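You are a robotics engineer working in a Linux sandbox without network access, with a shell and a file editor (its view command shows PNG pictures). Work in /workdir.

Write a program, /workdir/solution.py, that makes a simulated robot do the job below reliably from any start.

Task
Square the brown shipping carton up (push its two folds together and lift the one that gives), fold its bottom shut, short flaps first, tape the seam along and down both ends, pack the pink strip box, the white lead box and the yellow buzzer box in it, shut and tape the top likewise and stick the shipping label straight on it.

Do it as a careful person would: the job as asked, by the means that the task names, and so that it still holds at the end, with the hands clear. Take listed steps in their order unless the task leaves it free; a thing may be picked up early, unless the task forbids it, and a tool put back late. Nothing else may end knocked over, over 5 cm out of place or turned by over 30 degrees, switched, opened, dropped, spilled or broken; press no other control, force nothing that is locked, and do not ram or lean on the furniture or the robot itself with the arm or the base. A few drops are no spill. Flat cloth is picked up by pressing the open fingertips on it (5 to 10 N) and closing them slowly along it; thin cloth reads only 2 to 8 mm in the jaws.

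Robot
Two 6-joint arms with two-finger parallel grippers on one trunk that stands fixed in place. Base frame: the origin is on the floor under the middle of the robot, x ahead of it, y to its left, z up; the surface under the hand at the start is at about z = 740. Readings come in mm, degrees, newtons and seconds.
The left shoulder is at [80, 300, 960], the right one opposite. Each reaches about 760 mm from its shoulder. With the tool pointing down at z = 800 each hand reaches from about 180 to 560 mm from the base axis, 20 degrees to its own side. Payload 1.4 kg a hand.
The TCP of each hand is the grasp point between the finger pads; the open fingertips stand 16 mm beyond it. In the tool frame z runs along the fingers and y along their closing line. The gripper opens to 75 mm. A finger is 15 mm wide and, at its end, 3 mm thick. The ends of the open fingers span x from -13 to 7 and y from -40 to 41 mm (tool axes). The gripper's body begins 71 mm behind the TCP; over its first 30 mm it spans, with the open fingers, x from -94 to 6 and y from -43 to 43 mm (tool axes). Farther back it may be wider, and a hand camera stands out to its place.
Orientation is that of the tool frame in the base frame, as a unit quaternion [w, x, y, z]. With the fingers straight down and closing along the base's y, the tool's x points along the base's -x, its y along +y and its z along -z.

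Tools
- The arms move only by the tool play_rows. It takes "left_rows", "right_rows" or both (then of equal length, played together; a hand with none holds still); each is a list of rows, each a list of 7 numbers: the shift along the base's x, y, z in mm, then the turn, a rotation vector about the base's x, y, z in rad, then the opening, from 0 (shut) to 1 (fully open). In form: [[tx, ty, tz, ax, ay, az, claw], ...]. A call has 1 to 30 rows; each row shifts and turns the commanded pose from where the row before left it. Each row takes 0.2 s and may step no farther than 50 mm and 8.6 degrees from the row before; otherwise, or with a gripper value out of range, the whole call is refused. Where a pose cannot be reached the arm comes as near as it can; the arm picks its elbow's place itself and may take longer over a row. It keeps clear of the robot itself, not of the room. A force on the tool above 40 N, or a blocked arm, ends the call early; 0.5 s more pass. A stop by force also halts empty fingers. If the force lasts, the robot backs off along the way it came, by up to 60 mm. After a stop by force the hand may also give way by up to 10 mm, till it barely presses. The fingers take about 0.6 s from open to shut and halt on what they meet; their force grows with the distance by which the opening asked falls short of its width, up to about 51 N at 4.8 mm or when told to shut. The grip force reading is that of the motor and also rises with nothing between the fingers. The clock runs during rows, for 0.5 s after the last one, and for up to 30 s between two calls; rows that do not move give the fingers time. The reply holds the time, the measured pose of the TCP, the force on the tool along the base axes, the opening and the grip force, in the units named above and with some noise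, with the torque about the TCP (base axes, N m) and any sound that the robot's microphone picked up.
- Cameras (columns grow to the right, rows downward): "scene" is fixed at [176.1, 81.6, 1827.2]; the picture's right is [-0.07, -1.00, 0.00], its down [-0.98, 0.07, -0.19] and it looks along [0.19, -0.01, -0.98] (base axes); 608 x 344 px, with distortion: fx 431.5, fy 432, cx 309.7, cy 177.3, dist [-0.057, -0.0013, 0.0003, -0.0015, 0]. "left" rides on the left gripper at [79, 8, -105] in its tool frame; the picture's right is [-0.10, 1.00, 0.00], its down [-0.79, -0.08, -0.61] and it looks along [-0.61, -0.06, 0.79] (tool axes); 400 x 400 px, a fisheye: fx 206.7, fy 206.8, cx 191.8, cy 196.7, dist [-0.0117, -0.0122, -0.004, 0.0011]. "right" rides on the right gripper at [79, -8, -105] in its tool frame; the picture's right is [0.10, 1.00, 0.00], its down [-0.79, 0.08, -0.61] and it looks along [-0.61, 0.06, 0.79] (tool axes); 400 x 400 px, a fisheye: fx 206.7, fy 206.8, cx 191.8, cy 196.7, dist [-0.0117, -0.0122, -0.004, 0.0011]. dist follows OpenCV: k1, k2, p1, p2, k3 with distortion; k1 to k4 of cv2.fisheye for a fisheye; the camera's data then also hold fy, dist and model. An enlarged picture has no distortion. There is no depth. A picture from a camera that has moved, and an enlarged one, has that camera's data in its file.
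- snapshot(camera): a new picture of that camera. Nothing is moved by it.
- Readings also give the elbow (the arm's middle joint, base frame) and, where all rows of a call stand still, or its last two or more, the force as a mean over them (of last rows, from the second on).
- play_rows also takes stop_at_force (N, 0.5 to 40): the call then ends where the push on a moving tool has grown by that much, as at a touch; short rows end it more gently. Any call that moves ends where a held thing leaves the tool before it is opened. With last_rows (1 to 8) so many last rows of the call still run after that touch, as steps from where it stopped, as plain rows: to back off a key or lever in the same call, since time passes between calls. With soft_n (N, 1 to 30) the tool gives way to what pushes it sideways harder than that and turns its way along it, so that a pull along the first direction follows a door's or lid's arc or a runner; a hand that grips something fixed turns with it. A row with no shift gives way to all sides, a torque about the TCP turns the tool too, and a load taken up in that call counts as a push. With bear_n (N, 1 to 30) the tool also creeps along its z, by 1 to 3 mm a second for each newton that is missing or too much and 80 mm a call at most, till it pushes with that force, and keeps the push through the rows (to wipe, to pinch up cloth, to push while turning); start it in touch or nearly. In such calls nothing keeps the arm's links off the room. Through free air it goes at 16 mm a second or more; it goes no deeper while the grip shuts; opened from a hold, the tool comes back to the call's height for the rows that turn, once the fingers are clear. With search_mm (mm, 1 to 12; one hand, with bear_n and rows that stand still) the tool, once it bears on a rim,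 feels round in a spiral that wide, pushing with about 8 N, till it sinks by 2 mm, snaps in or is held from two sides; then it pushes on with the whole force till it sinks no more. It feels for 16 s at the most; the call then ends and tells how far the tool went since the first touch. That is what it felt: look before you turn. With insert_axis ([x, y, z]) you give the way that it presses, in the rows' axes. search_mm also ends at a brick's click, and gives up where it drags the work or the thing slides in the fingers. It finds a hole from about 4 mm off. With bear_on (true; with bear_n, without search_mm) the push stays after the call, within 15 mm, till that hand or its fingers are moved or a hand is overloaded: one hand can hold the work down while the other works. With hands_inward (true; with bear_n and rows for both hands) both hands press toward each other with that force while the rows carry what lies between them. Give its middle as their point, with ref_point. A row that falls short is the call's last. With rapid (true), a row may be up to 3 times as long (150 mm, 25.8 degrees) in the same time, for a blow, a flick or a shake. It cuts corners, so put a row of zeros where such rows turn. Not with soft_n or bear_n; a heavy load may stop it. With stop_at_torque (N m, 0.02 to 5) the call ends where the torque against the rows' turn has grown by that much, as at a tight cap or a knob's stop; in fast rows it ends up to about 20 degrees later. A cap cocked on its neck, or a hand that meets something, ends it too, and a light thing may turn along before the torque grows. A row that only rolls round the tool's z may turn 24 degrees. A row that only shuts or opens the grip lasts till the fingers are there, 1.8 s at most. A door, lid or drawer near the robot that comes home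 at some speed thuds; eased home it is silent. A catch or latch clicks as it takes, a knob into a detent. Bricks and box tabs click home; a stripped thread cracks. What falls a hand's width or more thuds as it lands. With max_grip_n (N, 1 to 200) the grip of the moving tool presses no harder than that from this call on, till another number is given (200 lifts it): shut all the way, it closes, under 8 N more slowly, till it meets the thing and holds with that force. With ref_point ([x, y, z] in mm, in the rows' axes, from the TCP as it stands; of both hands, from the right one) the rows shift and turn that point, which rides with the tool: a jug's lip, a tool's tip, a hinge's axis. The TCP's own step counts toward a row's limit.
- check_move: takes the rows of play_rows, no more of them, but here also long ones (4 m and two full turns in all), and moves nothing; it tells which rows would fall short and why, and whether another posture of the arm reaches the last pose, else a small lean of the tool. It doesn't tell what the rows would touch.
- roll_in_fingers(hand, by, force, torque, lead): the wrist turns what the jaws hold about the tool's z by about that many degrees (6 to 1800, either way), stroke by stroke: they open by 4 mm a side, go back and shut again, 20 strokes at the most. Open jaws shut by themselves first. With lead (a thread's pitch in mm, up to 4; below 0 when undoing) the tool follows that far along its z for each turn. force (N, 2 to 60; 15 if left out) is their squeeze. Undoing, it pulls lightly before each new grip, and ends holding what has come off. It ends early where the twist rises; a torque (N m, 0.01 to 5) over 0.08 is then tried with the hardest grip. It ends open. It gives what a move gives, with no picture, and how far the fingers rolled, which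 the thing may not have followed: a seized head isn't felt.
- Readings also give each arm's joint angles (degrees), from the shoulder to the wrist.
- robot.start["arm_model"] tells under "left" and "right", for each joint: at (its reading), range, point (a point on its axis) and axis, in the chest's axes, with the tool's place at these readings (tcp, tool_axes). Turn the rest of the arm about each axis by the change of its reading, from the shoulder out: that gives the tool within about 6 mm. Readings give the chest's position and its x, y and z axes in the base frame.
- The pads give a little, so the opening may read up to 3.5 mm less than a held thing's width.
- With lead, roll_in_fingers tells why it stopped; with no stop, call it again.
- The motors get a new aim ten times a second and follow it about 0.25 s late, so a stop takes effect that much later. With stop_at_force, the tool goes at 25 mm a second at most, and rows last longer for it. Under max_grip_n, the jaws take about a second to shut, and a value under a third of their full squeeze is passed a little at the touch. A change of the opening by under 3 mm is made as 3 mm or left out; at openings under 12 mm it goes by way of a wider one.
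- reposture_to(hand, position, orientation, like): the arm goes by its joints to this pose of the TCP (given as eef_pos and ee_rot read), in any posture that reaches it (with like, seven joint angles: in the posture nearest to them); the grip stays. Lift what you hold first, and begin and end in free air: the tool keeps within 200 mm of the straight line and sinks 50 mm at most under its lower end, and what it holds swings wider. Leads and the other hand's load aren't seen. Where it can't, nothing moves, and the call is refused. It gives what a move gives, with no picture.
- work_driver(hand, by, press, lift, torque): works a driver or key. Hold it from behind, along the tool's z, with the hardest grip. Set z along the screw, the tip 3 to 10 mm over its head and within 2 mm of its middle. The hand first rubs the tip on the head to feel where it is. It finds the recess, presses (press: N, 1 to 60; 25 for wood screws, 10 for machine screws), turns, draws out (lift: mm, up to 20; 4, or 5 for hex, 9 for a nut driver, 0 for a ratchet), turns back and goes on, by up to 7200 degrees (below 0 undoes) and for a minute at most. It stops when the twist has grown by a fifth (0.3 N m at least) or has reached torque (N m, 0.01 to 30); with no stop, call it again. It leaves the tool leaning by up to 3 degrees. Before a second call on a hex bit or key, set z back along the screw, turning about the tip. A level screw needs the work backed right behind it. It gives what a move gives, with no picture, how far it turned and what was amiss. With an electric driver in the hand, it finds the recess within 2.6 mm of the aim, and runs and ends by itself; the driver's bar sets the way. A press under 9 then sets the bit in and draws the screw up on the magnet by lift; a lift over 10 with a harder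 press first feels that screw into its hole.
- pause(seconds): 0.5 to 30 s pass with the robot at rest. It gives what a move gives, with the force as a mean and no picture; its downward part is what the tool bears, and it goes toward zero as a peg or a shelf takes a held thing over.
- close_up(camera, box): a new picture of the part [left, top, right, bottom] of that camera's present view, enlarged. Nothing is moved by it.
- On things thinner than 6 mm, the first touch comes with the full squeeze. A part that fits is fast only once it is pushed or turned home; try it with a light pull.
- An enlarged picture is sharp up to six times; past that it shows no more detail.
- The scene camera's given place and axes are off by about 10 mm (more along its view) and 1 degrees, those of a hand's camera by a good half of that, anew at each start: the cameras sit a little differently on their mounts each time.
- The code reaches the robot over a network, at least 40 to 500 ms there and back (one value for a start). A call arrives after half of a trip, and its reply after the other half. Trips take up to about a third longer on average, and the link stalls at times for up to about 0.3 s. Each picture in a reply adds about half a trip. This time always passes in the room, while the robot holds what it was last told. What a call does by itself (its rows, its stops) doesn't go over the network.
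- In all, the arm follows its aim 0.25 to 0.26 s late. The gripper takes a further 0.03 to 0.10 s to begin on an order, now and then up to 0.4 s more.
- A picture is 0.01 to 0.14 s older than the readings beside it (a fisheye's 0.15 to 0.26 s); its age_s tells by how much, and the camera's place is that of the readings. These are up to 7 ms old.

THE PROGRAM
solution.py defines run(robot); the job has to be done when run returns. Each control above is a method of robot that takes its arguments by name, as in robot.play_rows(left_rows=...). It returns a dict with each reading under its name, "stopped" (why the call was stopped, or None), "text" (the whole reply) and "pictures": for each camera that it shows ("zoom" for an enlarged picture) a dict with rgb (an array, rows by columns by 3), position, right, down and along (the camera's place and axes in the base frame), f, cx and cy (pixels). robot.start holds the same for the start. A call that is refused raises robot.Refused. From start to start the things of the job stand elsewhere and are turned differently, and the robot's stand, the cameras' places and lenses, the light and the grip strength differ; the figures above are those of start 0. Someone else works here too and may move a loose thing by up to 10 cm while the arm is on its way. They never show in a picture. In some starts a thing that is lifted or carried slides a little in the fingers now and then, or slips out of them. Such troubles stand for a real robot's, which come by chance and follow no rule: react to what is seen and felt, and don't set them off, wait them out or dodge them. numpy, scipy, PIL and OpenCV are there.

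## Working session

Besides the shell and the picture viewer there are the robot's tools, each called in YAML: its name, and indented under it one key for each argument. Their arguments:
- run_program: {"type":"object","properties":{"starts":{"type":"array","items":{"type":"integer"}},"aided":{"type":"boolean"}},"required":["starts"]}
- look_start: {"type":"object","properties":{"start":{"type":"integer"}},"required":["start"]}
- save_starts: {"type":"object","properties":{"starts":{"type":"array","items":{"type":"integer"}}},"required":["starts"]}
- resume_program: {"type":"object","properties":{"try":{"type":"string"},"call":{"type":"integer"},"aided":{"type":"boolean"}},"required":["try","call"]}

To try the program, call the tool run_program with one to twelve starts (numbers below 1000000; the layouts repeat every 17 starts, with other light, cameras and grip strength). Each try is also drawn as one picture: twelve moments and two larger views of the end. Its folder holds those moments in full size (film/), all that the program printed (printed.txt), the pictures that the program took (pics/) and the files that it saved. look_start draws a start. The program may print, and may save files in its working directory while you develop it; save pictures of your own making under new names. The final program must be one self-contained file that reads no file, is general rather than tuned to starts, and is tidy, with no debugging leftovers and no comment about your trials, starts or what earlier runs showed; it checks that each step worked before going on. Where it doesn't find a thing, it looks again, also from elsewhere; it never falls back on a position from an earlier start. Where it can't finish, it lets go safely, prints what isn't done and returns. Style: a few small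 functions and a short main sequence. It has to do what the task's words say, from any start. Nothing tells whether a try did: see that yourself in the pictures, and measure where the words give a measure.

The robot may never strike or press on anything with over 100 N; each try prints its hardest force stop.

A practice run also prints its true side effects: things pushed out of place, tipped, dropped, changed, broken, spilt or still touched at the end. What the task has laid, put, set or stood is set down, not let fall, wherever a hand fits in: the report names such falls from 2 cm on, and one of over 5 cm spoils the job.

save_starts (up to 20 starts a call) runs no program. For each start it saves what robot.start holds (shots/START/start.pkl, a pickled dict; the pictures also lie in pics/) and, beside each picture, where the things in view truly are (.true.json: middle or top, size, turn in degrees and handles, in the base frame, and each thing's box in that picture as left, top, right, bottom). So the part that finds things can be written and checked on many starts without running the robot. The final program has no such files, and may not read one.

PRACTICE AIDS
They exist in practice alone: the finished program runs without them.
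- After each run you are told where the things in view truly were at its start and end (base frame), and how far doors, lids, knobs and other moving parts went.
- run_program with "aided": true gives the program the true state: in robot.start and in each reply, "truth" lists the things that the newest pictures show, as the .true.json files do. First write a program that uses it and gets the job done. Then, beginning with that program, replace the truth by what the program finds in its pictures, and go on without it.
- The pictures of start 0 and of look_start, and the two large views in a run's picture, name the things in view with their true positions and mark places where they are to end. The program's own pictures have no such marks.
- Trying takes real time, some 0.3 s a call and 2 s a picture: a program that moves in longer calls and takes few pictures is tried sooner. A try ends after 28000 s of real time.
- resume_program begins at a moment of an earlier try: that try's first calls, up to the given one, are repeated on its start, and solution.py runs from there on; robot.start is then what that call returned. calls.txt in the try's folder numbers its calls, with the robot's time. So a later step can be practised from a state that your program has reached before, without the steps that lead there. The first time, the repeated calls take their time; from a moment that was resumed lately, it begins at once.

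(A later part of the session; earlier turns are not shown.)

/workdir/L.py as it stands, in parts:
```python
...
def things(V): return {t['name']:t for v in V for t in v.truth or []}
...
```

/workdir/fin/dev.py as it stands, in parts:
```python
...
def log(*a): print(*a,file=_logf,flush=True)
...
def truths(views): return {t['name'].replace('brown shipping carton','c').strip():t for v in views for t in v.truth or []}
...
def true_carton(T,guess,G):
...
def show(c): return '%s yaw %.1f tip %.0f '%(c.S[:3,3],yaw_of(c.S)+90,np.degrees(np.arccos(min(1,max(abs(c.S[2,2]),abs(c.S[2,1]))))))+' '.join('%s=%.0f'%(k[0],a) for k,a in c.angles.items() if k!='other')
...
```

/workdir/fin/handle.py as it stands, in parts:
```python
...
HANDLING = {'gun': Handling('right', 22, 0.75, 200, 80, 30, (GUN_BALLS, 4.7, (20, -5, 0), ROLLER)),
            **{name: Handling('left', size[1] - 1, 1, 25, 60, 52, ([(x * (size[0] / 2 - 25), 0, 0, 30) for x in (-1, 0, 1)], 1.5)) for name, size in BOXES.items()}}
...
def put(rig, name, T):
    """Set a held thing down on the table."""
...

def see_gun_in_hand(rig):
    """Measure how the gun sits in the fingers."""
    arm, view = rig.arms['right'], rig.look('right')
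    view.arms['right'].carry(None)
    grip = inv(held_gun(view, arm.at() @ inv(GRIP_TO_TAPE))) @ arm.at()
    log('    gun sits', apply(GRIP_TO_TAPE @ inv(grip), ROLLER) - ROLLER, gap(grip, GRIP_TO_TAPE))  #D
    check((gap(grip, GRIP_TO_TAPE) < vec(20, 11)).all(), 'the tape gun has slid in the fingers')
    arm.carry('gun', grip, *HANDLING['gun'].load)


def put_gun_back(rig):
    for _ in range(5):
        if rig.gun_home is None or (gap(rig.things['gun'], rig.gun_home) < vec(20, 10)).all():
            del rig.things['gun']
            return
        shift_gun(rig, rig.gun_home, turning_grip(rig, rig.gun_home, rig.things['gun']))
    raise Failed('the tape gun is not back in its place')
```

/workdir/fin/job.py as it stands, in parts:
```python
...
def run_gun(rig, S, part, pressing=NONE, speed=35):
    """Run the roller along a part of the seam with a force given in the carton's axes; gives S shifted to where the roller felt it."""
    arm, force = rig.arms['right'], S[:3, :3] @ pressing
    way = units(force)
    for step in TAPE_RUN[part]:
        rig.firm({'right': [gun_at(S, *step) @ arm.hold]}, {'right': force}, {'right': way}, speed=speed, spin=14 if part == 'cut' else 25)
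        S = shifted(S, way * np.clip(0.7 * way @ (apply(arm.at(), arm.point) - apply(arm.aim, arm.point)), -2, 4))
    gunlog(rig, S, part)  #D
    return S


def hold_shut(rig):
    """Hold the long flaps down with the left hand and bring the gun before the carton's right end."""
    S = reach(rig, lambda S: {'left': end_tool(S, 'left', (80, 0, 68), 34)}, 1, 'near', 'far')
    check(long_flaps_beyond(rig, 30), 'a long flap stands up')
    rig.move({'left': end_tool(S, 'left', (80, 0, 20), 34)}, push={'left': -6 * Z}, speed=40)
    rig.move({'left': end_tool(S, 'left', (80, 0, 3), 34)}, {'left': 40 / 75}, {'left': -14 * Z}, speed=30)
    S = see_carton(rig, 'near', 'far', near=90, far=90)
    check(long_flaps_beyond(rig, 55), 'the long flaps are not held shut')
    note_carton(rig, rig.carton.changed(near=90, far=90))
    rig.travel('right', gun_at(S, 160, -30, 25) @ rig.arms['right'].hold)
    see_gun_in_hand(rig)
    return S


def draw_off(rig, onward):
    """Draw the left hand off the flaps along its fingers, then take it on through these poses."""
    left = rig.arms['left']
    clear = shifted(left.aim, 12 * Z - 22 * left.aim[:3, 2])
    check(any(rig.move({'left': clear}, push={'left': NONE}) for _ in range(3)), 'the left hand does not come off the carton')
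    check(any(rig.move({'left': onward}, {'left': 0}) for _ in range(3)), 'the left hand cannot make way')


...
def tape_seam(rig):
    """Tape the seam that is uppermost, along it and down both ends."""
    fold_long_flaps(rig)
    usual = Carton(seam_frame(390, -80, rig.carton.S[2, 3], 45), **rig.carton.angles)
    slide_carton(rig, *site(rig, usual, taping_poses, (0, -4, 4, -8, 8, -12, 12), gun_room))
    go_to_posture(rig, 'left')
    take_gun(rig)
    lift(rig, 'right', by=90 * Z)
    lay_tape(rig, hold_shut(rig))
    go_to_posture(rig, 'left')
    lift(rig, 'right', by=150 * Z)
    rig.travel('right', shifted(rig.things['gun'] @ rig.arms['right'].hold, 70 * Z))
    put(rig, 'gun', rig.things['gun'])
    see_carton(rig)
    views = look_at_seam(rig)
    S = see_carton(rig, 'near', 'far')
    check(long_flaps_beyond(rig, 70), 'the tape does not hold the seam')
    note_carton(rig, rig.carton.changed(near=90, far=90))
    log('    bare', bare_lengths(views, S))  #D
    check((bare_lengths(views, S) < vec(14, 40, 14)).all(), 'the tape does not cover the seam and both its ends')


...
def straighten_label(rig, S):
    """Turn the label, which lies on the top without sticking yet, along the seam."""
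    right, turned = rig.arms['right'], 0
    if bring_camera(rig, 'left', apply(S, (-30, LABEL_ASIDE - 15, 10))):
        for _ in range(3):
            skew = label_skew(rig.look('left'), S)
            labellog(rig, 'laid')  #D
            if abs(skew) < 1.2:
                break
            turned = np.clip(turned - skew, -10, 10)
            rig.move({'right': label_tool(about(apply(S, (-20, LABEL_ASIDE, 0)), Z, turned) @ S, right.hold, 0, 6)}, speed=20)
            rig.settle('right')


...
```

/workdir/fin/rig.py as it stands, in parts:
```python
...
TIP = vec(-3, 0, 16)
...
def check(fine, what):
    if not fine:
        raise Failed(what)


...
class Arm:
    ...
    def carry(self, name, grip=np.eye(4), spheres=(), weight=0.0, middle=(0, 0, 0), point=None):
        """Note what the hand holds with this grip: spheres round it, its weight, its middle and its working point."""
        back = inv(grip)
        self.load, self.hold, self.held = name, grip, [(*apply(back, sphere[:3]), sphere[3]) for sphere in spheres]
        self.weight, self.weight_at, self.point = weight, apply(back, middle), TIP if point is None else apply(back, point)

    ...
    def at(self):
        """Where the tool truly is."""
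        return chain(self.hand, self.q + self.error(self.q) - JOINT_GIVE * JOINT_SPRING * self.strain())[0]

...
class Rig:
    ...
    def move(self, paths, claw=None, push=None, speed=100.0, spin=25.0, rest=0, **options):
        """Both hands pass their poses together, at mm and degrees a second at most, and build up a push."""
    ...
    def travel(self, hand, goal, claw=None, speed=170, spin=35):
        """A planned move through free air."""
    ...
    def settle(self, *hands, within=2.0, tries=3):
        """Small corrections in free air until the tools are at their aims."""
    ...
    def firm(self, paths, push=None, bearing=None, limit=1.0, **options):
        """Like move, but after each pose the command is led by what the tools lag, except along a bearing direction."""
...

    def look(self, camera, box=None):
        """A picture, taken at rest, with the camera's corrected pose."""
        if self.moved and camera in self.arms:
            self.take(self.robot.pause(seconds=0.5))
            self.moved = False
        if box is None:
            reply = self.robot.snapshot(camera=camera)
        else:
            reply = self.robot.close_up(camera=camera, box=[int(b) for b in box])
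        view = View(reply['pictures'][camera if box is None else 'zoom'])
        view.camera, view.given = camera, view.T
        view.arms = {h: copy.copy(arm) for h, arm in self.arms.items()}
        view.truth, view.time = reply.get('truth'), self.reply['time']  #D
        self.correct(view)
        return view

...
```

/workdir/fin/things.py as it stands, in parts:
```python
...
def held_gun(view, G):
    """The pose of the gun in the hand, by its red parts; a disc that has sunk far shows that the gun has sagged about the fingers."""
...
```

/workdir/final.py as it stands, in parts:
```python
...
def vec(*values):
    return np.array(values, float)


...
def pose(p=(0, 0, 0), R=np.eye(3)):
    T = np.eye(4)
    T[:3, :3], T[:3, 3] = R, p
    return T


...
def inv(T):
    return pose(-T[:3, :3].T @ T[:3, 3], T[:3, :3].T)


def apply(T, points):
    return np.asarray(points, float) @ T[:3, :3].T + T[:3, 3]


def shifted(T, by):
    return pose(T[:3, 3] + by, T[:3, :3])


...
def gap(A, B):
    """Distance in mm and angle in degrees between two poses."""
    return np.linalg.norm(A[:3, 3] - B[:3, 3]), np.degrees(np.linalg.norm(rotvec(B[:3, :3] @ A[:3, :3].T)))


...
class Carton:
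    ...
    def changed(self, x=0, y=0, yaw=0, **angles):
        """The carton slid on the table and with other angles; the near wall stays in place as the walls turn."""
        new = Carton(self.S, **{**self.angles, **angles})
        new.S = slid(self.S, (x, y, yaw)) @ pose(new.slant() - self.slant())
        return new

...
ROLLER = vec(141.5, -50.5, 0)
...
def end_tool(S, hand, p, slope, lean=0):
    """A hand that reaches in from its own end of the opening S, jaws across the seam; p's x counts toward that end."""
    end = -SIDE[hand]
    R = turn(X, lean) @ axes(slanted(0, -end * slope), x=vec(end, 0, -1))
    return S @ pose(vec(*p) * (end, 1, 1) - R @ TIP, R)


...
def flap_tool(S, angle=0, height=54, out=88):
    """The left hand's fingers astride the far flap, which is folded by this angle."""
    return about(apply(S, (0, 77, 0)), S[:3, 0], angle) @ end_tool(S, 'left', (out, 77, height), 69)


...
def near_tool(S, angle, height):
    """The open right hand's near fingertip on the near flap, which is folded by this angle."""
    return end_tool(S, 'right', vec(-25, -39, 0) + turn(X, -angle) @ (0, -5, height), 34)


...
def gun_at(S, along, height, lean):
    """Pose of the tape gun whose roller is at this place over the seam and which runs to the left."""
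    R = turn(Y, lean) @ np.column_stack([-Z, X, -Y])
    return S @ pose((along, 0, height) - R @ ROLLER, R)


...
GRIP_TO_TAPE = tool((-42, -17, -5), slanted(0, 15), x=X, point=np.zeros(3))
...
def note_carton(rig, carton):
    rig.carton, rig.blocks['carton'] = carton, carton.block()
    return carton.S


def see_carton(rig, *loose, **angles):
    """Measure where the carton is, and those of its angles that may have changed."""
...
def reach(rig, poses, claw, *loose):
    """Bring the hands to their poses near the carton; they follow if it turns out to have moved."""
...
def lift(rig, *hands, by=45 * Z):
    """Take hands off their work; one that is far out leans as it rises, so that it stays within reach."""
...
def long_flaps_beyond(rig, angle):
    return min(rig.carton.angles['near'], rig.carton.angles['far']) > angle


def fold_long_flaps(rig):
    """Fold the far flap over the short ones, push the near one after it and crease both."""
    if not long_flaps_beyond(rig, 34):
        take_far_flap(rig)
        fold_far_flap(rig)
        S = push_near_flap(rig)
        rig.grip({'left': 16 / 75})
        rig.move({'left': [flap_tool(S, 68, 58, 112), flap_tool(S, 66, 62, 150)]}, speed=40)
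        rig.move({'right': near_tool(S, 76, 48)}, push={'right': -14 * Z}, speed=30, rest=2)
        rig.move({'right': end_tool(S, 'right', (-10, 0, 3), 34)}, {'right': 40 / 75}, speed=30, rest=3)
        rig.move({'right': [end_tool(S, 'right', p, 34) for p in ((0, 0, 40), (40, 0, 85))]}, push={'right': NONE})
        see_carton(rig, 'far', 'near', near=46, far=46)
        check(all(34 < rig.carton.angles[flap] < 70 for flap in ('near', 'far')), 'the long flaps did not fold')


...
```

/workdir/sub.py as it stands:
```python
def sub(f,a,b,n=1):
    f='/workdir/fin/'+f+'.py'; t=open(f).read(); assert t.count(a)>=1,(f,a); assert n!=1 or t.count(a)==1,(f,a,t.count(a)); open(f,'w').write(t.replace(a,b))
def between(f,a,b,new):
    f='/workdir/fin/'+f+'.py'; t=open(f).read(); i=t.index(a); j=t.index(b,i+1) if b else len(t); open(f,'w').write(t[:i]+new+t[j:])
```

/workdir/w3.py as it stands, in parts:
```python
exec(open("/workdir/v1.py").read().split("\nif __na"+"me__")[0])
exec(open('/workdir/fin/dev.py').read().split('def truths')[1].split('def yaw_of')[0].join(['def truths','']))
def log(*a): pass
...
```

```bash
cd /workdir; python3 - <<'E'
from sub import *
between('handle','def see_gun_in_hand(rig):','def put_gun_back(','''def gun_hold(rig):
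    """The grip with which the gun now sits in the fingers, as the hand's own camera sees it."""
    arm, view = rig.arms['right'], rig.look('right', wait=False)
    view.arms = {'right': view.arms['right']}
    view.arms['right'].carry(None)
    return inv(held_gun(view, arm.at() @ inv(GRIP_TO_TAPE))) @ arm.at()


def follow_gun(rig, least=7):
    """Take a slide of the gun in the fingers into account; tells whether its roller had shifted by more than so much."""
    arm, grip = rig.arms['right'], gun_hold(rig)
    slid_by = np.linalg.norm(apply(inv(grip), ROLLER) - arm.point)
    if slid_by > least:
        log('    gun sits' if least == 0 else 'STOP gun slid', apply(GRIP_TO_TAPE @ inv(grip), ROLLER) - ROLLER, '%.1f' % gap(grip, GRIP_TO_TAPE)[1])  #D
        arm.carry('gun', grip, *HANDLING['gun'].load)
    return slid_by > least


''')
sub('rig','''    def look(self, camera, box=None):
        """A picture, taken at rest, with the camera's corrected pose."""
        if self.moved and camera in self.arms:''','''    def look(self, camera, box=None, wait=True):
        """A picture with the camera's corrected pose; a hand's camera first comes to rest."""
        if wait and self.moved and camera in self.arms:''')
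sub('job',"""        rig.firm({'right': [gun_at(S, *step) @ arm.hold]}, {'right': force}, {'right': way}, speed=speed, spin=14 if part == 'cut' else 25)
""","""        for _ in range(3):
            rig.firm({'right': [gun_at(S, *step) @ arm.hold]}, {'right': force}, {'right': way}, speed=speed, spin=14 if part == 'cut' else 25)
            if not follow_gun(rig):
                break
""")
between('job','def hold_shut(rig):','def draw_off(','''def straddle_slit(rig):
    """Bring the open left fingertips down on both long flaps; tells whether neither has gone into the slit between them."""
    S = reach(rig, lambda S: {'left': end_tool(S, 'left', (80, 0, 70), 34)}, 1, 'near', 'far')
    check(long_flaps_beyond(rig, 28), 'a long flap stands up')
    slit = 38.5 * np.subtract(*np.sin(np.radians([rig.carton.angles['near'], rig.carton.angles['far']])))
    rig.move({'left': end_tool(S, 'left', (80, slit, 64), 34)}, speed=40)
    rig.settle('left', within=1.5)
    tiplog(rig, 'left', S, 'over')  #D
    rig.move({'left': end_tool(S, 'left', (80, slit / 2, 18), 34)}, push={'left': -6 * Z}, speed=30)
    S = see_carton(rig, 'near', 'far', near=68, far=68)
    tiplog(rig, 'left', S, 'astride')  #D
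    if not long_flaps_beyond(rig, 52):
        lift(rig, 'left', by=52 * Z)
        see_carton(rig, 'near', 'far', near=42, far=42)
        return False
    return True


def hold_shut(rig):
    """Hold the long flaps down with the left hand and bring the gun before the carton's right end."""
    check(any(straddle_slit(rig) for _ in range(3)), 'the long flaps could not be pressed down')
    level = end_tool(rig.carton.S, 'left', (80, 0, 3), 34)
    rig.move({'left': level}, push={'left': -14 * Z}, speed=30)
    tiplog(rig, 'left', rig.carton.S, 'pressed')  #D
    rig.move({'left': level}, {'left': 40 / 75}, rest=2)
    S = see_carton(rig, 'near', 'far', near=90, far=90)
    tiplog(rig, 'left', S, 'level')  #D
    height = apply(inv(S) @ rig.arms['left'].at(), TIP)[2]
    check(long_flaps_beyond(rig, 55) and 0 < height < 17, 'the long flaps are not held shut')
    note_carton(rig, rig.carton.changed(near=90, far=90))
    rig.travel('right', gun_at(S, 160, -30, 25) @ rig.arms['right'].hold)
    follow_gun(rig, 0)
    check((gap(rig.arms['right'].hold, GRIP_TO_TAPE) < vec(20, 11)).all(), 'the tape gun has slid in the fingers')
    return S


''')
sub('job',"""    rig.travel('right', shifted(rig.things['gun'] @ rig.arms['right'].hold, 70 * Z))
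    put(rig, 'gun', rig.things['gun'])""","""    rig.travel('right', shifted(rig.things['gun'] @ rig.arms['right'].hold, 70 * Z))
    follow_gun(rig, 12)
    put(rig, 'gun', rig.things['gun'])""")
sub('fold',"""        rig.grip({'left': 16 / 75})
        rig.move({'left': [flap_tool(S, 68, 58, 112), flap_tool(S, 66, 62, 150)]}, speed=40)
        rig.move({'right': near_tool(S, 76, 48)}, push={'right': -14 * Z}, speed=30, rest=2)
        rig.move({'right': end_tool(S, 'right', (-10, 0, 3), 34)}, {'right': 40 / 75}, speed=30, rest=3)
""","""        rig.move({'right': near_tool(S, 76, 46)}, push={'right': -13 * Z}, speed=30, rest=2)
        tiplog(rig, 'right', S, 'near down')  #D
        rig.grip({'left': 16 / 75})
        rig.move({'left': [flap_tool(S, 68, 58, 112), flap_tool(S, 66, 62, 150)]}, speed=40)
        rig.move({'right': near_tool(S, 90, 42)}, push={'right': -22 * Z}, speed=30, rest=3)
        tiplog(rig, 'right', S, 'creased')  #D
""")
open('/workdir/fin/dev.py','a').write('''
def tiplog(rig,h,S,tag):
    a=rig.arms[h]; T=inv(S)@a.at(); s=''
    if h=='right':
        c=true_carton(truths([rig.look('scene')]),rig.carton,DEV['G']); s=c and 'true tip %s %s'%(apply(inv(c.S)@a.at(),TIP).round(),show(c))
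    log('    tip',tag,apply(T,TIP).round(),'roll %.0f'%np.degrees(np.arcsin(T[2,1])),'F',(S[:3,:3].T@a.force).round(),s)
''')
E
bash d.sh 1 4
```

```text
(no output)
```

run_program:
  starts: [134,150,1000,1001,1002,1006]
  aided: true

```text
start 134: the program ran to its end; ended at 667 s after 576 calls; force stops 0; side effects: none; picture: runs/144_start134/film.png
truly, at the start (base frame, mm): pink strip box middle [366.0, 252.0, 758.0], turned 144.0 degrees; brown shipping carton inside top [311.0, 31.0, 818.0], turned -122.0 degrees; white lead box middle [220.0, 367.0, 759.0], turned -120.0 degrees; yellow buzzer box middle [423.0, 382.0, 757.0], turned 95.0 degrees; shipping label middle [460.0, -293.0, 815.0], turned -90.0 degrees; red tape gun middle [344.0, -436.0, 769.0], turned -2.0 degrees; brown shipping carton left bottom flap middle [295.0, 82.0, 748.0], turned to 0.0 degrees (shut 90.0, open 0.0); brown shipping carton front bottom flap middle [273.0, 54.0, 742.0], turned to 0.0 degrees (shut 90.0, open 0.0); brown shipping carton left wall middle [367.0, 38.0, 748.0], turned to 2.0 degrees (shut 90.0, open 0.0); label feeder middle [486.0, -293.0, 777.0], turned -90.0 degrees; brown shipping carton right top flap middle [325.0, -194.0, 744.0], turned to -0.0 degrees (shut 90.0, open 0.0); brown shipping carton back top flap middle [346.0, -166.0, 751.0], turned to 0.0 degrees (shut 90.0, open 0.0); brown shipping carton left top flap middle [440.0, -7.0, 748.0], turned to 0.0 degrees (shut 90.0, open 0.0); brown shipping carton right wall middle [252.0, -150.0, 744.0], turned to 2.0 degrees (shut 90.0, open 0.0); brown shipping carton front top flap middle [425.0, -39.0, 742.0], turned to 0.0 degrees (shut 90.0, open 0.0); brown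 shipping carton back wall middle [271.0, -120.0, 751.0], turned to 178.0 degrees (shut 90.0, open 0.0)
truly, at the end (base frame, mm): brown shipping carton middle [347.0, -140.0, 866.0], turned -42.0 degrees; pink strip box middle [367.0, 476.0, 758.0], turned 179.0 degrees; brown shipping carton inside top [398.0, -82.0, 911.0], turned -42.0 degrees; white lead box middle [251.0, 389.0, 759.0], turned -121.0 degrees; yellow buzzer box middle [423.0, 382.0, 757.0], turned 95.0 degrees; shipping label middle [460.0, -293.0, 815.0], turned -90.0 degrees; brown shipping carton right bottom flap middle [457.0, -132.0, 913.0], turned to 89.9 degrees (shut 90.0, open 0.0); brown shipping carton left bottom flap middle [344.0, -37.0, 913.0], turned to 89.9 degrees (shut 90.0, open 0.0); brown shipping carton left wall middle [317.0, -10.0, 866.0], turned to 87.4 degrees (shut 90.0, open 0.0); brown shipping carton front bottom flap middle [372.0, -111.0, 917.0], turned to 90.2 degrees (shut 90.0, open 0.0); brown shipping carton right wall middle [484.0, -159.0, 866.0], turned to 87.4 degrees (shut 90.0, open 0.0); brown shipping carton back bottom flap middle [429.0, -58.0, 917.0], turned to 90.2 degrees (shut 90.0, open 0.0); brown shipping carton back wall middle [454.0, -29.0, 866.0], turned to 92.6 degrees (shut 90.0, open 0.0); brown shipping carton left top flap middle [316.0, -10.0, 782.0], turned to -1.0 degrees (shut 90.0, open 0.0); brown shipping carton right top flap middle [484.0, -159.0, 782.0], turned to -0.1 degrees (shut 90.0, open 0.0); label feeder middle [486.0, -293.0, 777.0], turned -90.0 degrees
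truly, parts that move: brown shipping carton left bottom flap turns from 90 (shut) to 0 (open) degrees: 0 at the start, 0 to 90 on the way, 89.9 at the end; brown shipping carton front bottom flap turns from 90 (shut) to 0 (open) degrees: 0 at the start, -3.5 to 90.3 on the way, 90.2 at the end; brown shipping carton left wall turns from 90 (shut) to 0 (open) degrees: 2 at the start, 2 to 127.7 on the way, 87.4 at the end; brown shipping carton right top flap turns from 90 (shut) to 0 (open) degrees: -0 at the start, -0.1 to 0.3 on the way, -0.1 at the end; brown shipping carton back top flap turns from 90 (shut) to 0 (open) degrees: 0 at the start, -5.5 to 3.2 on the way, 1 at the end; brown shipping carton left top flap turns from 90 (shut) to 0 (open) degrees: 0 at the start, -1.4 to 0 on the way, -1 at the end; brown shipping carton right wall turns from 90 (shut) to 0 (open) degrees: 2 at the start, 2 to 127.7 on the way, 87.4 at the end; brown shipping carton front top flap turns from 90 (shut) to 0 (open) degrees: 0 at the start, -1.3 to 4.6 on the way, 0.8 at the end

start 150: the program ran to its end; ended at 847 s after 599 calls; force stops 0; side effects: none; picture: runs/144_start150/film.png
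truly, at the start (base frame, mm): brown shipping carton middle [365.0, -102.0, 742.0], turned -83.0 degrees; pink strip box middle [557.0, -39.0, 758.0], turned 89.0 degrees; brown shipping carton inside top [320.0, -107.0, 818.0], turned -83.0 degrees; white lead box middle [389.0, 237.0, 759.0], turned 34.0 degrees; yellow buzzer box middle [328.0, 114.0, 757.0], turned 42.0 degrees; shipping label middle [594.0, -382.0, 815.0], turned -115.0 degrees; brown shipping carton left wall middle [360.0, -67.0, 748.0], turned to 2.0 degrees (shut 90.0, open 0.0); brown shipping carton back bottom flap middle [295.0, -261.0, 751.0], turned to 0.0 degrees (shut 90.0, open 0.0); brown shipping carton left bottom flap middle [276.0, -77.0, 748.0], turned to 0.0 degrees (shut 90.0, open 0.0); brown shipping carton back wall middle [383.0, -251.0, 751.0], turned to 178.0 degrees (shut 90.0, open 0.0); brown shipping carton left top flap middle [445.0, -57.0, 748.0], turned to 0.0 degrees (shut 90.0, open 0.0); brown shipping carton front bottom flap middle [276.0, -113.0, 742.0], turned to 0.0 degrees (shut 90.0, open 0.0); brown shipping carton back top flap middle [471.0, -240.0, 751.0], turned to 0.0 degrees (shut 90.0, open 0.0); brown shipping carton front top flap middle [453.0, -91.0, 742.0], turned to 0.0 degrees (shut 90.0, open 0.0); label feeder middle [617.0, -393.0, 777.0], turned -115.0 degrees; red tape gun middle [479.0, -562.0, 769.0], turned 4.0 degrees
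truly, at the end (base frame, mm): brown shipping carton middle [357.0, -124.0, 866.0], turned -37.0 degrees; pink strip box middle [519.0, 411.0, 758.0], turned -97.0 degrees; brown shipping carton inside top [404.0, -63.0, 911.0], turned -37.0 degrees; white lead box middle [380.0, 415.0, 759.0], turned 3.0 degrees; yellow buzzer box middle [341.0, 323.0, 757.0], turned -177.0 degrees; shipping label middle [594.0, -382.0, 815.0], turned -115.0 degrees; brown shipping carton right bottom flap middle [466.0, -108.0, 913.0], turned to 90.0 degrees (shut 90.0, open 0.0); brown shipping carton left bottom flap middle [347.0, -21.0, 913.0], turned to 90.0 degrees (shut 90.0, open 0.0); brown shipping carton front bottom flap middle [380.0, -93.0, 917.0], turned to 90.2 degrees (shut 90.0, open 0.0); brown shipping carton left wall middle [318.0, 4.0, 866.0], turned to 87.4 degrees (shut 90.0, open 0.0); brown shipping carton right wall middle [495.0, -133.0, 866.0], turned to 87.4 degrees (shut 90.0, open 0.0); brown shipping carton back bottom flap middle [432.0, -36.0, 917.0], turned to 90.3 degrees (shut 90.0, open 0.0); brown shipping carton back wall middle [456.0, -6.0, 866.0], turned to 92.6 degrees (shut 90.0, open 0.0); brown shipping carton left top flap middle [318.0, 4.0, 782.0], turned to 0.0 degrees (shut 90.0, open 0.0); brown shipping carton right top flap middle [495.0, -133.0, 782.0], turned to -0.0 degrees (shut 90.0, open 0.0); brown shipping carton front top flap middle [357.0, -123.0, 778.0], turned to 0.7 degrees (shut 90.0, open 0.0)
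truly, parts that move: brown shipping carton left wall turns from 90 (shut) to 0 (open) degrees: 2 at the start, 2 to 118.3 on the way, 87.4 at the end; brown shipping carton back bottom flap turns from 90 (shut) to 0 (open) degrees: 0 at the start, -7.4 to 90.3 on the way, 90.3 at the end; brown shipping carton left bottom flap turns from 90 (shut) to 0 (open) degrees: 0 at the start, 0 to 113.5 on the way, 90 at the end; brown shipping carton back wall turns from 90 (shut) to 0 (open) degrees: 178 at the start, 61.7 to 178 on the way, 92.6 at the end; brown shipping carton left top flap turns from 90 (shut) to 0 (open) degrees: 0 at the start, 0 to 0 on the way, 0 at the end; brown shipping carton front bottom flap turns from 90 (shut) to 0 (open) degrees: 0 at the start, -6.9 to 90.3 on the way, 90.2 at the end; brown shipping carton back top flap turns from 90 (shut) to 0 (open) degrees: 0 at the start, -2.9 to 0.7 on the way, 0.7 at the end; brown shipping carton front top flap turns from 90 (shut) to 0 (open) degrees: 0 at the start, -0.3 to 3.5 on the way, 0.7 at the end

start 1000: the program ran to its end; ended at 816 s after 553 calls; force stops 0; side effects: none; picture: runs/144_start1000/film.png
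truly, at the start (base frame, mm): brown shipping carton middle [365.0, -102.0, 742.0], turned -83.0 degrees; pink strip box middle [557.0, -39.0, 758.0], turned 89.0 degrees; brown shipping carton inside top [320.0, -107.0, 818.0], turned -83.0 degrees; white lead box middle [389.0, 237.0, 759.0], turned 34.0 degrees; yellow buzzer box middle [328.0, 114.0, 757.0], turned 42.0 degrees; shipping label middle [594.0, -382.0, 815.0], turned -115.0 degrees; brown shipping carton back bottom flap middle [295.0, -261.0, 751.0], turned to 0.0 degrees (shut 90.0, open 0.0); brown shipping carton back wall middle [383.0, -251.0, 751.0], turned to 178.0 degrees (shut 90.0, open 0.0); brown shipping carton front bottom flap middle [276.0, -113.0, 742.0], turned to 0.0 degrees (shut 90.0, open 0.0); brown shipping carton back top flap middle [471.0, -240.0, 751.0], turned to 0.0 degrees (shut 90.0, open 0.0); brown shipping carton left wall middle [360.0, -67.0, 748.0], turned to 2.0 degrees (shut 90.0, open 0.0); brown shipping carton left bottom flap middle [276.0, -77.0, 748.0], turned to 0.0 degrees (shut 90.0, open 0.0); brown shipping carton left top flap middle [445.0, -57.0, 748.0], turned to 0.0 degrees (shut 90.0, open 0.0); brown shipping carton front top flap middle [453.0, -91.0, 742.0], turned to 0.0 degrees (shut 90.0, open 0.0); label feeder middle [617.0, -393.0, 777.0], turned -115.0 degrees; red tape gun middle [479.0, -562.0, 769.0], turned 4.0 degrees
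truly, at the end (base frame, mm): brown shipping carton middle [358.0, -123.0, 866.0], turned -37.0 degrees; pink strip box middle [518.0, 412.0, 758.0], turned -97.0 degrees; brown shipping carton inside top [404.0, -62.0, 911.0], turned -37.0 degrees; white lead box middle [377.0, 418.0, 759.0], turned 3.0 degrees; yellow buzzer box middle [340.0, 324.0, 757.0], turned -177.0 degrees; shipping label middle [594.0, -382.0, 815.0], turned -115.0 degrees; brown shipping carton right bottom flap middle [466.0, -107.0, 913.0], turned to 89.9 degrees (shut 90.0, open 0.0); brown shipping carton front bottom flap middle [381.0, -92.0, 917.0], turned to 90.2 degrees (shut 90.0, open 0.0); brown shipping carton left bottom flap middle [347.0, -20.0, 913.0], turned to 89.9 degrees (shut 90.0, open 0.0); brown shipping carton back bottom flap middle [432.0, -35.0, 917.0], turned to 90.3 degrees (shut 90.0, open 0.0); brown shipping carton left wall middle [317.0, 4.0, 866.0], turned to 87.4 degrees (shut 90.0, open 0.0); brown shipping carton right wall middle [496.0, -131.0, 866.0], turned to 87.4 degrees (shut 90.0, open 0.0); brown shipping carton back wall middle [455.0, -4.0, 866.0], turned to 92.6 degrees (shut 90.0, open 0.0); brown shipping carton left top flap middle [317.0, 4.0, 782.0], turned to 0.0 degrees (shut 90.0, open 0.0); brown shipping carton right top flap middle [496.0, -131.0, 782.0], turned to -0.0 degrees (shut 90.0, open 0.0); brown shipping carton front top flap middle [358.0, -123.0, 778.0], turned to 0.7 degrees (shut 90.0, open 0.0)
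truly, parts that move: brown shipping carton back bottom flap turns from 90 (shut) to 0 (open) degrees: 0 at the start, -6.8 to 90.3 on the way, 90.3 at the end; brown shipping carton back wall turns from 90 (shut) to 0 (open) degrees: 178 at the start, 62.9 to 178 on the way, 92.6 at the end; brown shipping carton front bottom flap turns from 90 (shut) to 0 (open) degrees: 0 at the start, -1.9 to 90.3 on the way, 90.2 at the end; brown shipping carton back top flap turns from 90 (shut) to 0 (open) degrees: 0 at the start, -2.8 to 1.6 on the way, 0.5 at the end; brown shipping carton left wall turns from 90 (shut) to 0 (open) degrees: 2 at the start, 2 to 117.1 on the way, 87.4 at the end; brown shipping carton left bottom flap turns from 90 (shut) to 0 (open) degrees: 0 at the start, 0 to 114.7 on the way, 89.9 at the end; brown shipping carton left top flap turns from 90 (shut) to 0 (open) degrees: 0 at the start, 0 to 0 on the way, 0 at the end; brown shipping carton front top flap turns from 90 (shut) to 0 (open) degrees: 0 at the start, -0.6 to 1.5 on the way, 0.7 at the end

start 1001: the program ran to its end; ended at 639 s after 551 calls; force stops 0; side effects: none; picture: runs/144_start1001/film.png
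truly, at the start (base frame, mm): pink strip box middle [366.0, 252.0, 758.0], turned 144.0 degrees; brown shipping carton inside top [311.0, 31.0, 818.0], turned -122.0 degrees; white lead box middle [220.0, 367.0, 759.0], turned -120.0 degrees; yellow buzzer box middle [423.0, 382.0, 757.0], turned 95.0 degrees; shipping label middle [460.0, -293.0, 815.0], turned -90.0 degrees; brown shipping carton back bottom flap middle [195.0, -73.0, 751.0], turned to 0.0 degrees (shut 90.0, open 0.0); brown shipping carton back wall middle [271.0, -120.0, 751.0], turned to 178.0 degrees (shut 90.0, open 0.0); brown shipping carton front bottom flap middle [273.0, 54.0, 742.0], turned to 0.0 degrees (shut 90.0, open 0.0); brown shipping carton left bottom flap middle [295.0, 82.0, 748.0], turned to 0.0 degrees (shut 90.0, open 0.0); brown shipping carton left wall middle [367.0, 38.0, 748.0], turned to 2.0 degrees (shut 90.0, open 0.0); brown shipping carton back top flap middle [346.0, -166.0, 751.0], turned to 0.0 degrees (shut 90.0, open 0.0); brown shipping carton front top flap middle [425.0, -39.0, 742.0], turned to 0.0 degrees (shut 90.0, open 0.0); brown shipping carton left top flap middle [440.0, -7.0, 748.0], turned to 0.0 degrees (shut 90.0, open 0.0); label feeder middle [486.0, -293.0, 777.0], turned -90.0 degrees; leaflet middle [694.0, -5.0, 873.0], turned -87.0 degrees
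truly, at the end (base frame, mm): brown shipping carton middle [345.0, -141.0, 866.0], turned -42.0 degrees; pink strip box middle [368.0, 474.0, 758.0], turned 180.0 degrees; brown shipping carton inside top [397.0, -84.0, 911.0], turned -42.0 degrees; white lead box middle [248.0, 388.0, 759.0], turned -122.0 degrees; yellow buzzer box middle [423.0, 382.0, 757.0], turned 95.0 degrees; shipping label middle [460.0, -293.0, 815.0], turned -90.0 degrees; brown shipping carton right bottom flap middle [454.0, -135.0, 913.0], turned to 89.9 degrees (shut 90.0, open 0.0); brown shipping carton left bottom flap middle [343.0, -38.0, 913.0], turned to 89.9 degrees (shut 90.0, open 0.0); brown shipping carton left wall middle [316.0, -11.0, 866.0], turned to 87.4 degrees (shut 90.0, open 0.0); brown shipping carton front bottom flap middle [371.0, -113.0, 917.0], turned to 90.2 degrees (shut 90.0, open 0.0); brown shipping carton right wall middle [482.0, -162.0, 866.0], turned to 87.4 degrees (shut 90.0, open 0.0); brown shipping carton back bottom flap middle [427.0, -60.0, 917.0], turned to 90.2 degrees (shut 90.0, open 0.0); brown shipping carton left top flap middle [316.0, -11.0, 782.0], turned to -0.3 degrees (shut 90.0, open 0.0); brown shipping carton back wall middle [453.0, -32.0, 866.0], turned to 92.6 degrees (shut 90.0, open 0.0); brown shipping carton right top flap middle [481.0, -162.0, 782.0], turned to 0.0 degrees (shut 90.0, open 0.0); label feeder middle [486.0, -293.0, 777.0], turned -90.0 degrees
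truly, parts that move: brown shipping carton back bottom flap turns from 90 (shut) to 0 (open) degrees: 0 at the start, -6.5 to 90.3 on the way, 90.2 at the end; brown shipping carton back wall turns from 90 (shut) to 0 (open) degrees: 178 at the start, 61.8 to 178 on the way, 92.6 at the end; brown shipping carton front bottom flap turns from 90 (shut) to 0 (open) degrees: 0 at the start, -1.2 to 90.3 on the way, 90.2 at the end; brown shipping carton left bottom flap turns from 90 (shut) to 0 (open) degrees: 0 at the start, 0 to 114.8 on the way, 89.9 at the end; brown shipping carton left wall turns from 90 (shut) to 0 (open) degrees: 2 at the start, 2 to 118.2 on the way, 87.4 at the end; brown shipping carton back top flap turns from 90 (shut) to 0 (open) degrees: 0 at the start, -2.8 to 1.9 on the way, 0.5 at the end; brown shipping carton front top flap turns from 90 (shut) to 0 (open) degrees: 0 at the start, -0.6 to 1.9 on the way, 0.7 at the end; brown shipping carton left top flap turns from 90 (shut) to 0 (open) degrees: 0 at the start, -0.4 to 0 on the way, -0.3 at the end

start 1002: the program ran to its end; ended at 848 s after 603 calls; force stops 0; side effects: none; picture: runs/144_start1002/film.png
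truly, at the start (base frame, mm): pink strip box middle [240.0, 113.0, 758.0], turned -9.0 degrees; brown shipping carton inside top [403.0, -188.0, 818.0], turned -177.0 degrees; white lead box middle [399.0, 237.0, 759.0], turned 1.0 degrees; yellow buzzer box middle [512.0, 153.0, 757.0], turned 44.0 degrees; shipping label middle [455.0, -450.0, 815.0], turned -90.0 degrees; brown shipping carton back wall middle [255.0, -240.0, 751.0], turned to 178.0 degrees (shut 90.0, open 0.0); brown shipping carton back top flap middle [259.0, -328.0, 751.0], turned to 0.0 degrees (shut 90.0, open 0.0); brown shipping carton back bottom flap middle [251.0, -151.0, 751.0], turned to 0.0 degrees (shut 90.0, open 0.0); brown shipping carton left wall middle [440.0, -231.0, 748.0], turned to 2.0 degrees (shut 90.0, open 0.0); brown shipping carton front top flap middle [409.0, -322.0, 742.0], turned to 0.0 degrees (shut 90.0, open 0.0); brown shipping carton front bottom flap middle [401.0, -144.0, 742.0], turned to 0.0 degrees (shut 90.0, open 0.0); brown shipping carton left top flap middle [444.0, -316.0, 748.0], turned to 0.0 degrees (shut 90.0, open 0.0); brown shipping carton left bottom flap middle [436.0, -147.0, 748.0], turned to 0.0 degrees (shut 90.0, open 0.0); label feeder middle [481.0, -450.0, 777.0], turned -90.0 degrees; red tape gun middle [344.0, -576.0, 769.0], turned 10.0 degrees; leaflet middle [669.0, -130.0, 873.0], turned -90.0 degrees
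truly, at the end (base frame, mm): brown shipping carton middle [340.0, -154.0, 866.0], turned -44.0 degrees; pink strip box middle [274.0, 360.0, 758.0], turned -63.0 degrees; brown shipping carton inside top [393.0, -99.0, 911.0], turned -44.0 degrees; white lead box middle [398.0, 370.0, 759.0], turned -3.0 degrees; yellow buzzer box middle [521.0, 363.0, 757.0], turned -3.0 degrees; shipping label middle [455.0, -450.0, 815.0], turned -90.0 degrees; brown shipping carton right bottom flap middle [449.0, -152.0, 913.0], turned to 89.9 degrees (shut 90.0, open 0.0); brown shipping carton left bottom flap middle [342.0, -51.0, 913.0], turned to 89.9 degrees (shut 90.0, open 0.0); brown shipping carton left wall middle [316.0, -23.0, 866.0], turned to 87.4 degrees (shut 90.0, open 0.0); brown shipping carton front bottom flap middle [366.0, -127.0, 917.0], turned to 90.2 degrees (shut 90.0, open 0.0); brown shipping carton right wall middle [476.0, -180.0, 866.0], turned to 87.4 degrees (shut 90.0, open 0.0); brown shipping carton back bottom flap middle [425.0, -76.0, 917.0], turned to 90.2 degrees (shut 90.0, open 0.0); brown shipping carton back wall middle [451.0, -49.0, 866.0], turned to 92.6 degrees (shut 90.0, open 0.0); brown shipping carton left top flap middle [315.0, -23.0, 782.0], turned to -0.4 degrees (shut 90.0, open 0.0); brown shipping carton right top flap middle [475.0, -180.0, 782.0], turned to -0.0 degrees (shut 90.0, open 0.0); brown shipping carton front top flap middle [340.0, -154.0, 778.0], turned to 0.7 degrees (shut 90.0, open 0.0)
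truly, parts that move: brown shipping carton back wall turns from 90 (shut) to 0 (open) degrees: 178 at the start, 60.5 to 178 on the way, 92.6 at the end; brown shipping carton back top flap turns from 90 (shut) to 0 (open) degrees: 0 at the start, -2.1 to 3 on the way, 0.2 at the end; brown shipping carton back bottom flap turns from 90 (shut) to 0 (open) degrees: 0 at the start, -4.3 to 90.3 on the way, 90.2 at the end; brown shipping carton left wall turns from 90 (shut) to 0 (open) degrees: 2 at the start, 2 to 119.5 on the way, 87.4 at the end; brown shipping carton front top flap turns from 90 (shut) to 0 (open) degrees: 0 at the start, -3 to 9.1 on the way, 0.7 at the end; brown shipping carton front bottom flap turns from 90 (shut) to 0 (open) degrees: 0 at the start, -1.7 to 90.3 on the way, 90.2 at the end; brown shipping carton left top flap turns from 90 (shut) to 0 (open) degrees: 0 at the start, -1.4 to 0 on the way, -0.4 at the end; brown shipping carton left bottom flap turns from 90 (shut) to 0 (open) degrees: 0 at the start, 0 to 109.1 on the way, 89.9 at the end

start 1006: the program ran to its end; ended at 587 s after 525 calls; force stops 0; side effects: none; picture: runs/144_start1006/film.png
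truly, at the start (base frame, mm): brown shipping carton middle [473.0, 3.0, 742.0], turned -68.0 degrees; pink strip box middle [478.0, 205.0, 758.0], turned -170.0 degrees; brown shipping carton inside top [432.0, -14.0, 818.0], turned -68.0 degrees; white lead box middle [465.0, 385.0, 759.0], turned 92.0 degrees; yellow buzzer box middle [602.0, 216.0, 757.0], turned -68.0 degrees; shipping label middle [712.0, -279.0, 815.0], turned -95.0 degrees; brown shipping carton left bottom flap middle [381.0, 3.0, 748.0], turned to 0.0 degrees (shut 90.0, open 0.0); brown shipping carton left wall middle [460.0, 36.0, 748.0], turned to 2.0 degrees (shut 90.0, open 0.0); brown shipping carton front bottom flap middle [391.0, -31.0, 742.0], turned to 0.0 degrees (shut 90.0, open 0.0); brown shipping carton left top flap middle [538.0, 68.0, 748.0], turned to 0.0 degrees (shut 90.0, open 0.0); brown shipping carton back bottom flap middle [449.0, -169.0, 751.0], turned to 0.0 degrees (shut 90.0, open 0.0); brown shipping carton front top flap middle [555.0, 37.0, 742.0], turned to 0.0 degrees (shut 90.0, open 0.0); brown shipping carton back wall middle [531.0, -135.0, 751.0], turned to 178.0 degrees (shut 90.0, open 0.0); brown shipping carton back top flap middle [613.0, -101.0, 751.0], turned to 0.0 degrees (shut 90.0, open 0.0)
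truly, at the end (base frame, mm): brown shipping carton middle [412.0, -131.0, 866.0], turned -34.0 degrees; pink strip box middle [451.0, 502.0, 758.0], turned -178.0 degrees; brown shipping carton inside top [455.0, -67.0, 911.0], turned -34.0 degrees; white lead box middle [465.0, 385.0, 759.0], turned 92.0 degrees; yellow buzzer box middle [576.0, 418.0, 757.0], turned -19.0 degrees; shipping label middle [712.0, -279.0, 815.0], turned -95.0 degrees; brown shipping carton right bottom flap middle [520.0, -109.0, 913.0], turned to 89.9 degrees (shut 90.0, open 0.0); brown shipping carton left bottom flap middle [396.0, -29.0, 913.0], turned to 89.9 degrees (shut 90.0, open 0.0); brown shipping carton left wall middle [365.0, -7.0, 866.0], turned to 87.4 degrees (shut 90.0, open 0.0); brown shipping carton front bottom flap middle [434.0, -99.0, 917.0], turned to 90.2 degrees (shut 90.0, open 0.0); brown shipping carton right wall middle [551.0, -132.0, 866.0], turned to 87.4 degrees (shut 90.0, open 0.0); brown shipping carton back bottom flap middle [482.0, -39.0, 917.0], turned to 90.2 degrees (shut 90.0, open 0.0); brown shipping carton back wall middle [503.0, -7.0, 866.0], turned to 92.6 degrees (shut 90.0, open 0.0); brown shipping carton left top flap middle [364.0, -6.0, 782.0], turned to -1.1 degrees (shut 90.0, open 0.0); brown shipping carton right top flap middle [550.0, -132.0, 782.0], turned to -0.0 degrees (shut 90.0, open 0.0); brown shipping carton front top flap middle [412.0, -131.0, 778.0], turned to 0.2 degrees (shut 90.0, open 0.0)
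truly, parts that move: brown shipping carton left bottom flap turns from 90 (shut) to 0 (open) degrees: 0 at the start, 0 to 111.9 on the way, 89.9 at the end; brown shipping carton left wall turns from 90 (shut) to 0 (open) degrees: 2 at the start, 2 to 116.7 on the way, 87.4 at the end; brown shipping carton front bottom flap turns from 90 (shut) to 0 (open) degrees: 0 at the start, -1.7 to 90.3 on the way, 90.2 at the end; brown shipping carton left top flap turns from 90 (shut) to 0 (open) degrees: 0 at the start, -1.4 to 0 on the way, -1.1 at the end; brown shipping carton back bottom flap turns from 90 (shut) to 0 (open) degrees: 0 at the start, -5.3 to 90.3 on the way, 90.2 at the end; brown shipping carton front top flap turns from 90 (shut) to 0 (open) degrees: 0 at the start, -0.4 to 3.3 on the way, 0.2 at the end; brown shipping carton back wall turns from 90 (shut) to 0 (open) degrees: 178 at the start, 63.4 to 178 on the way, 92.6 at the end; brown shipping carton back top flap turns from 90 (shut) to 0 (open) degrees: 0 at the start, -2.7 to 2 on the way, 1.1 at the end
```

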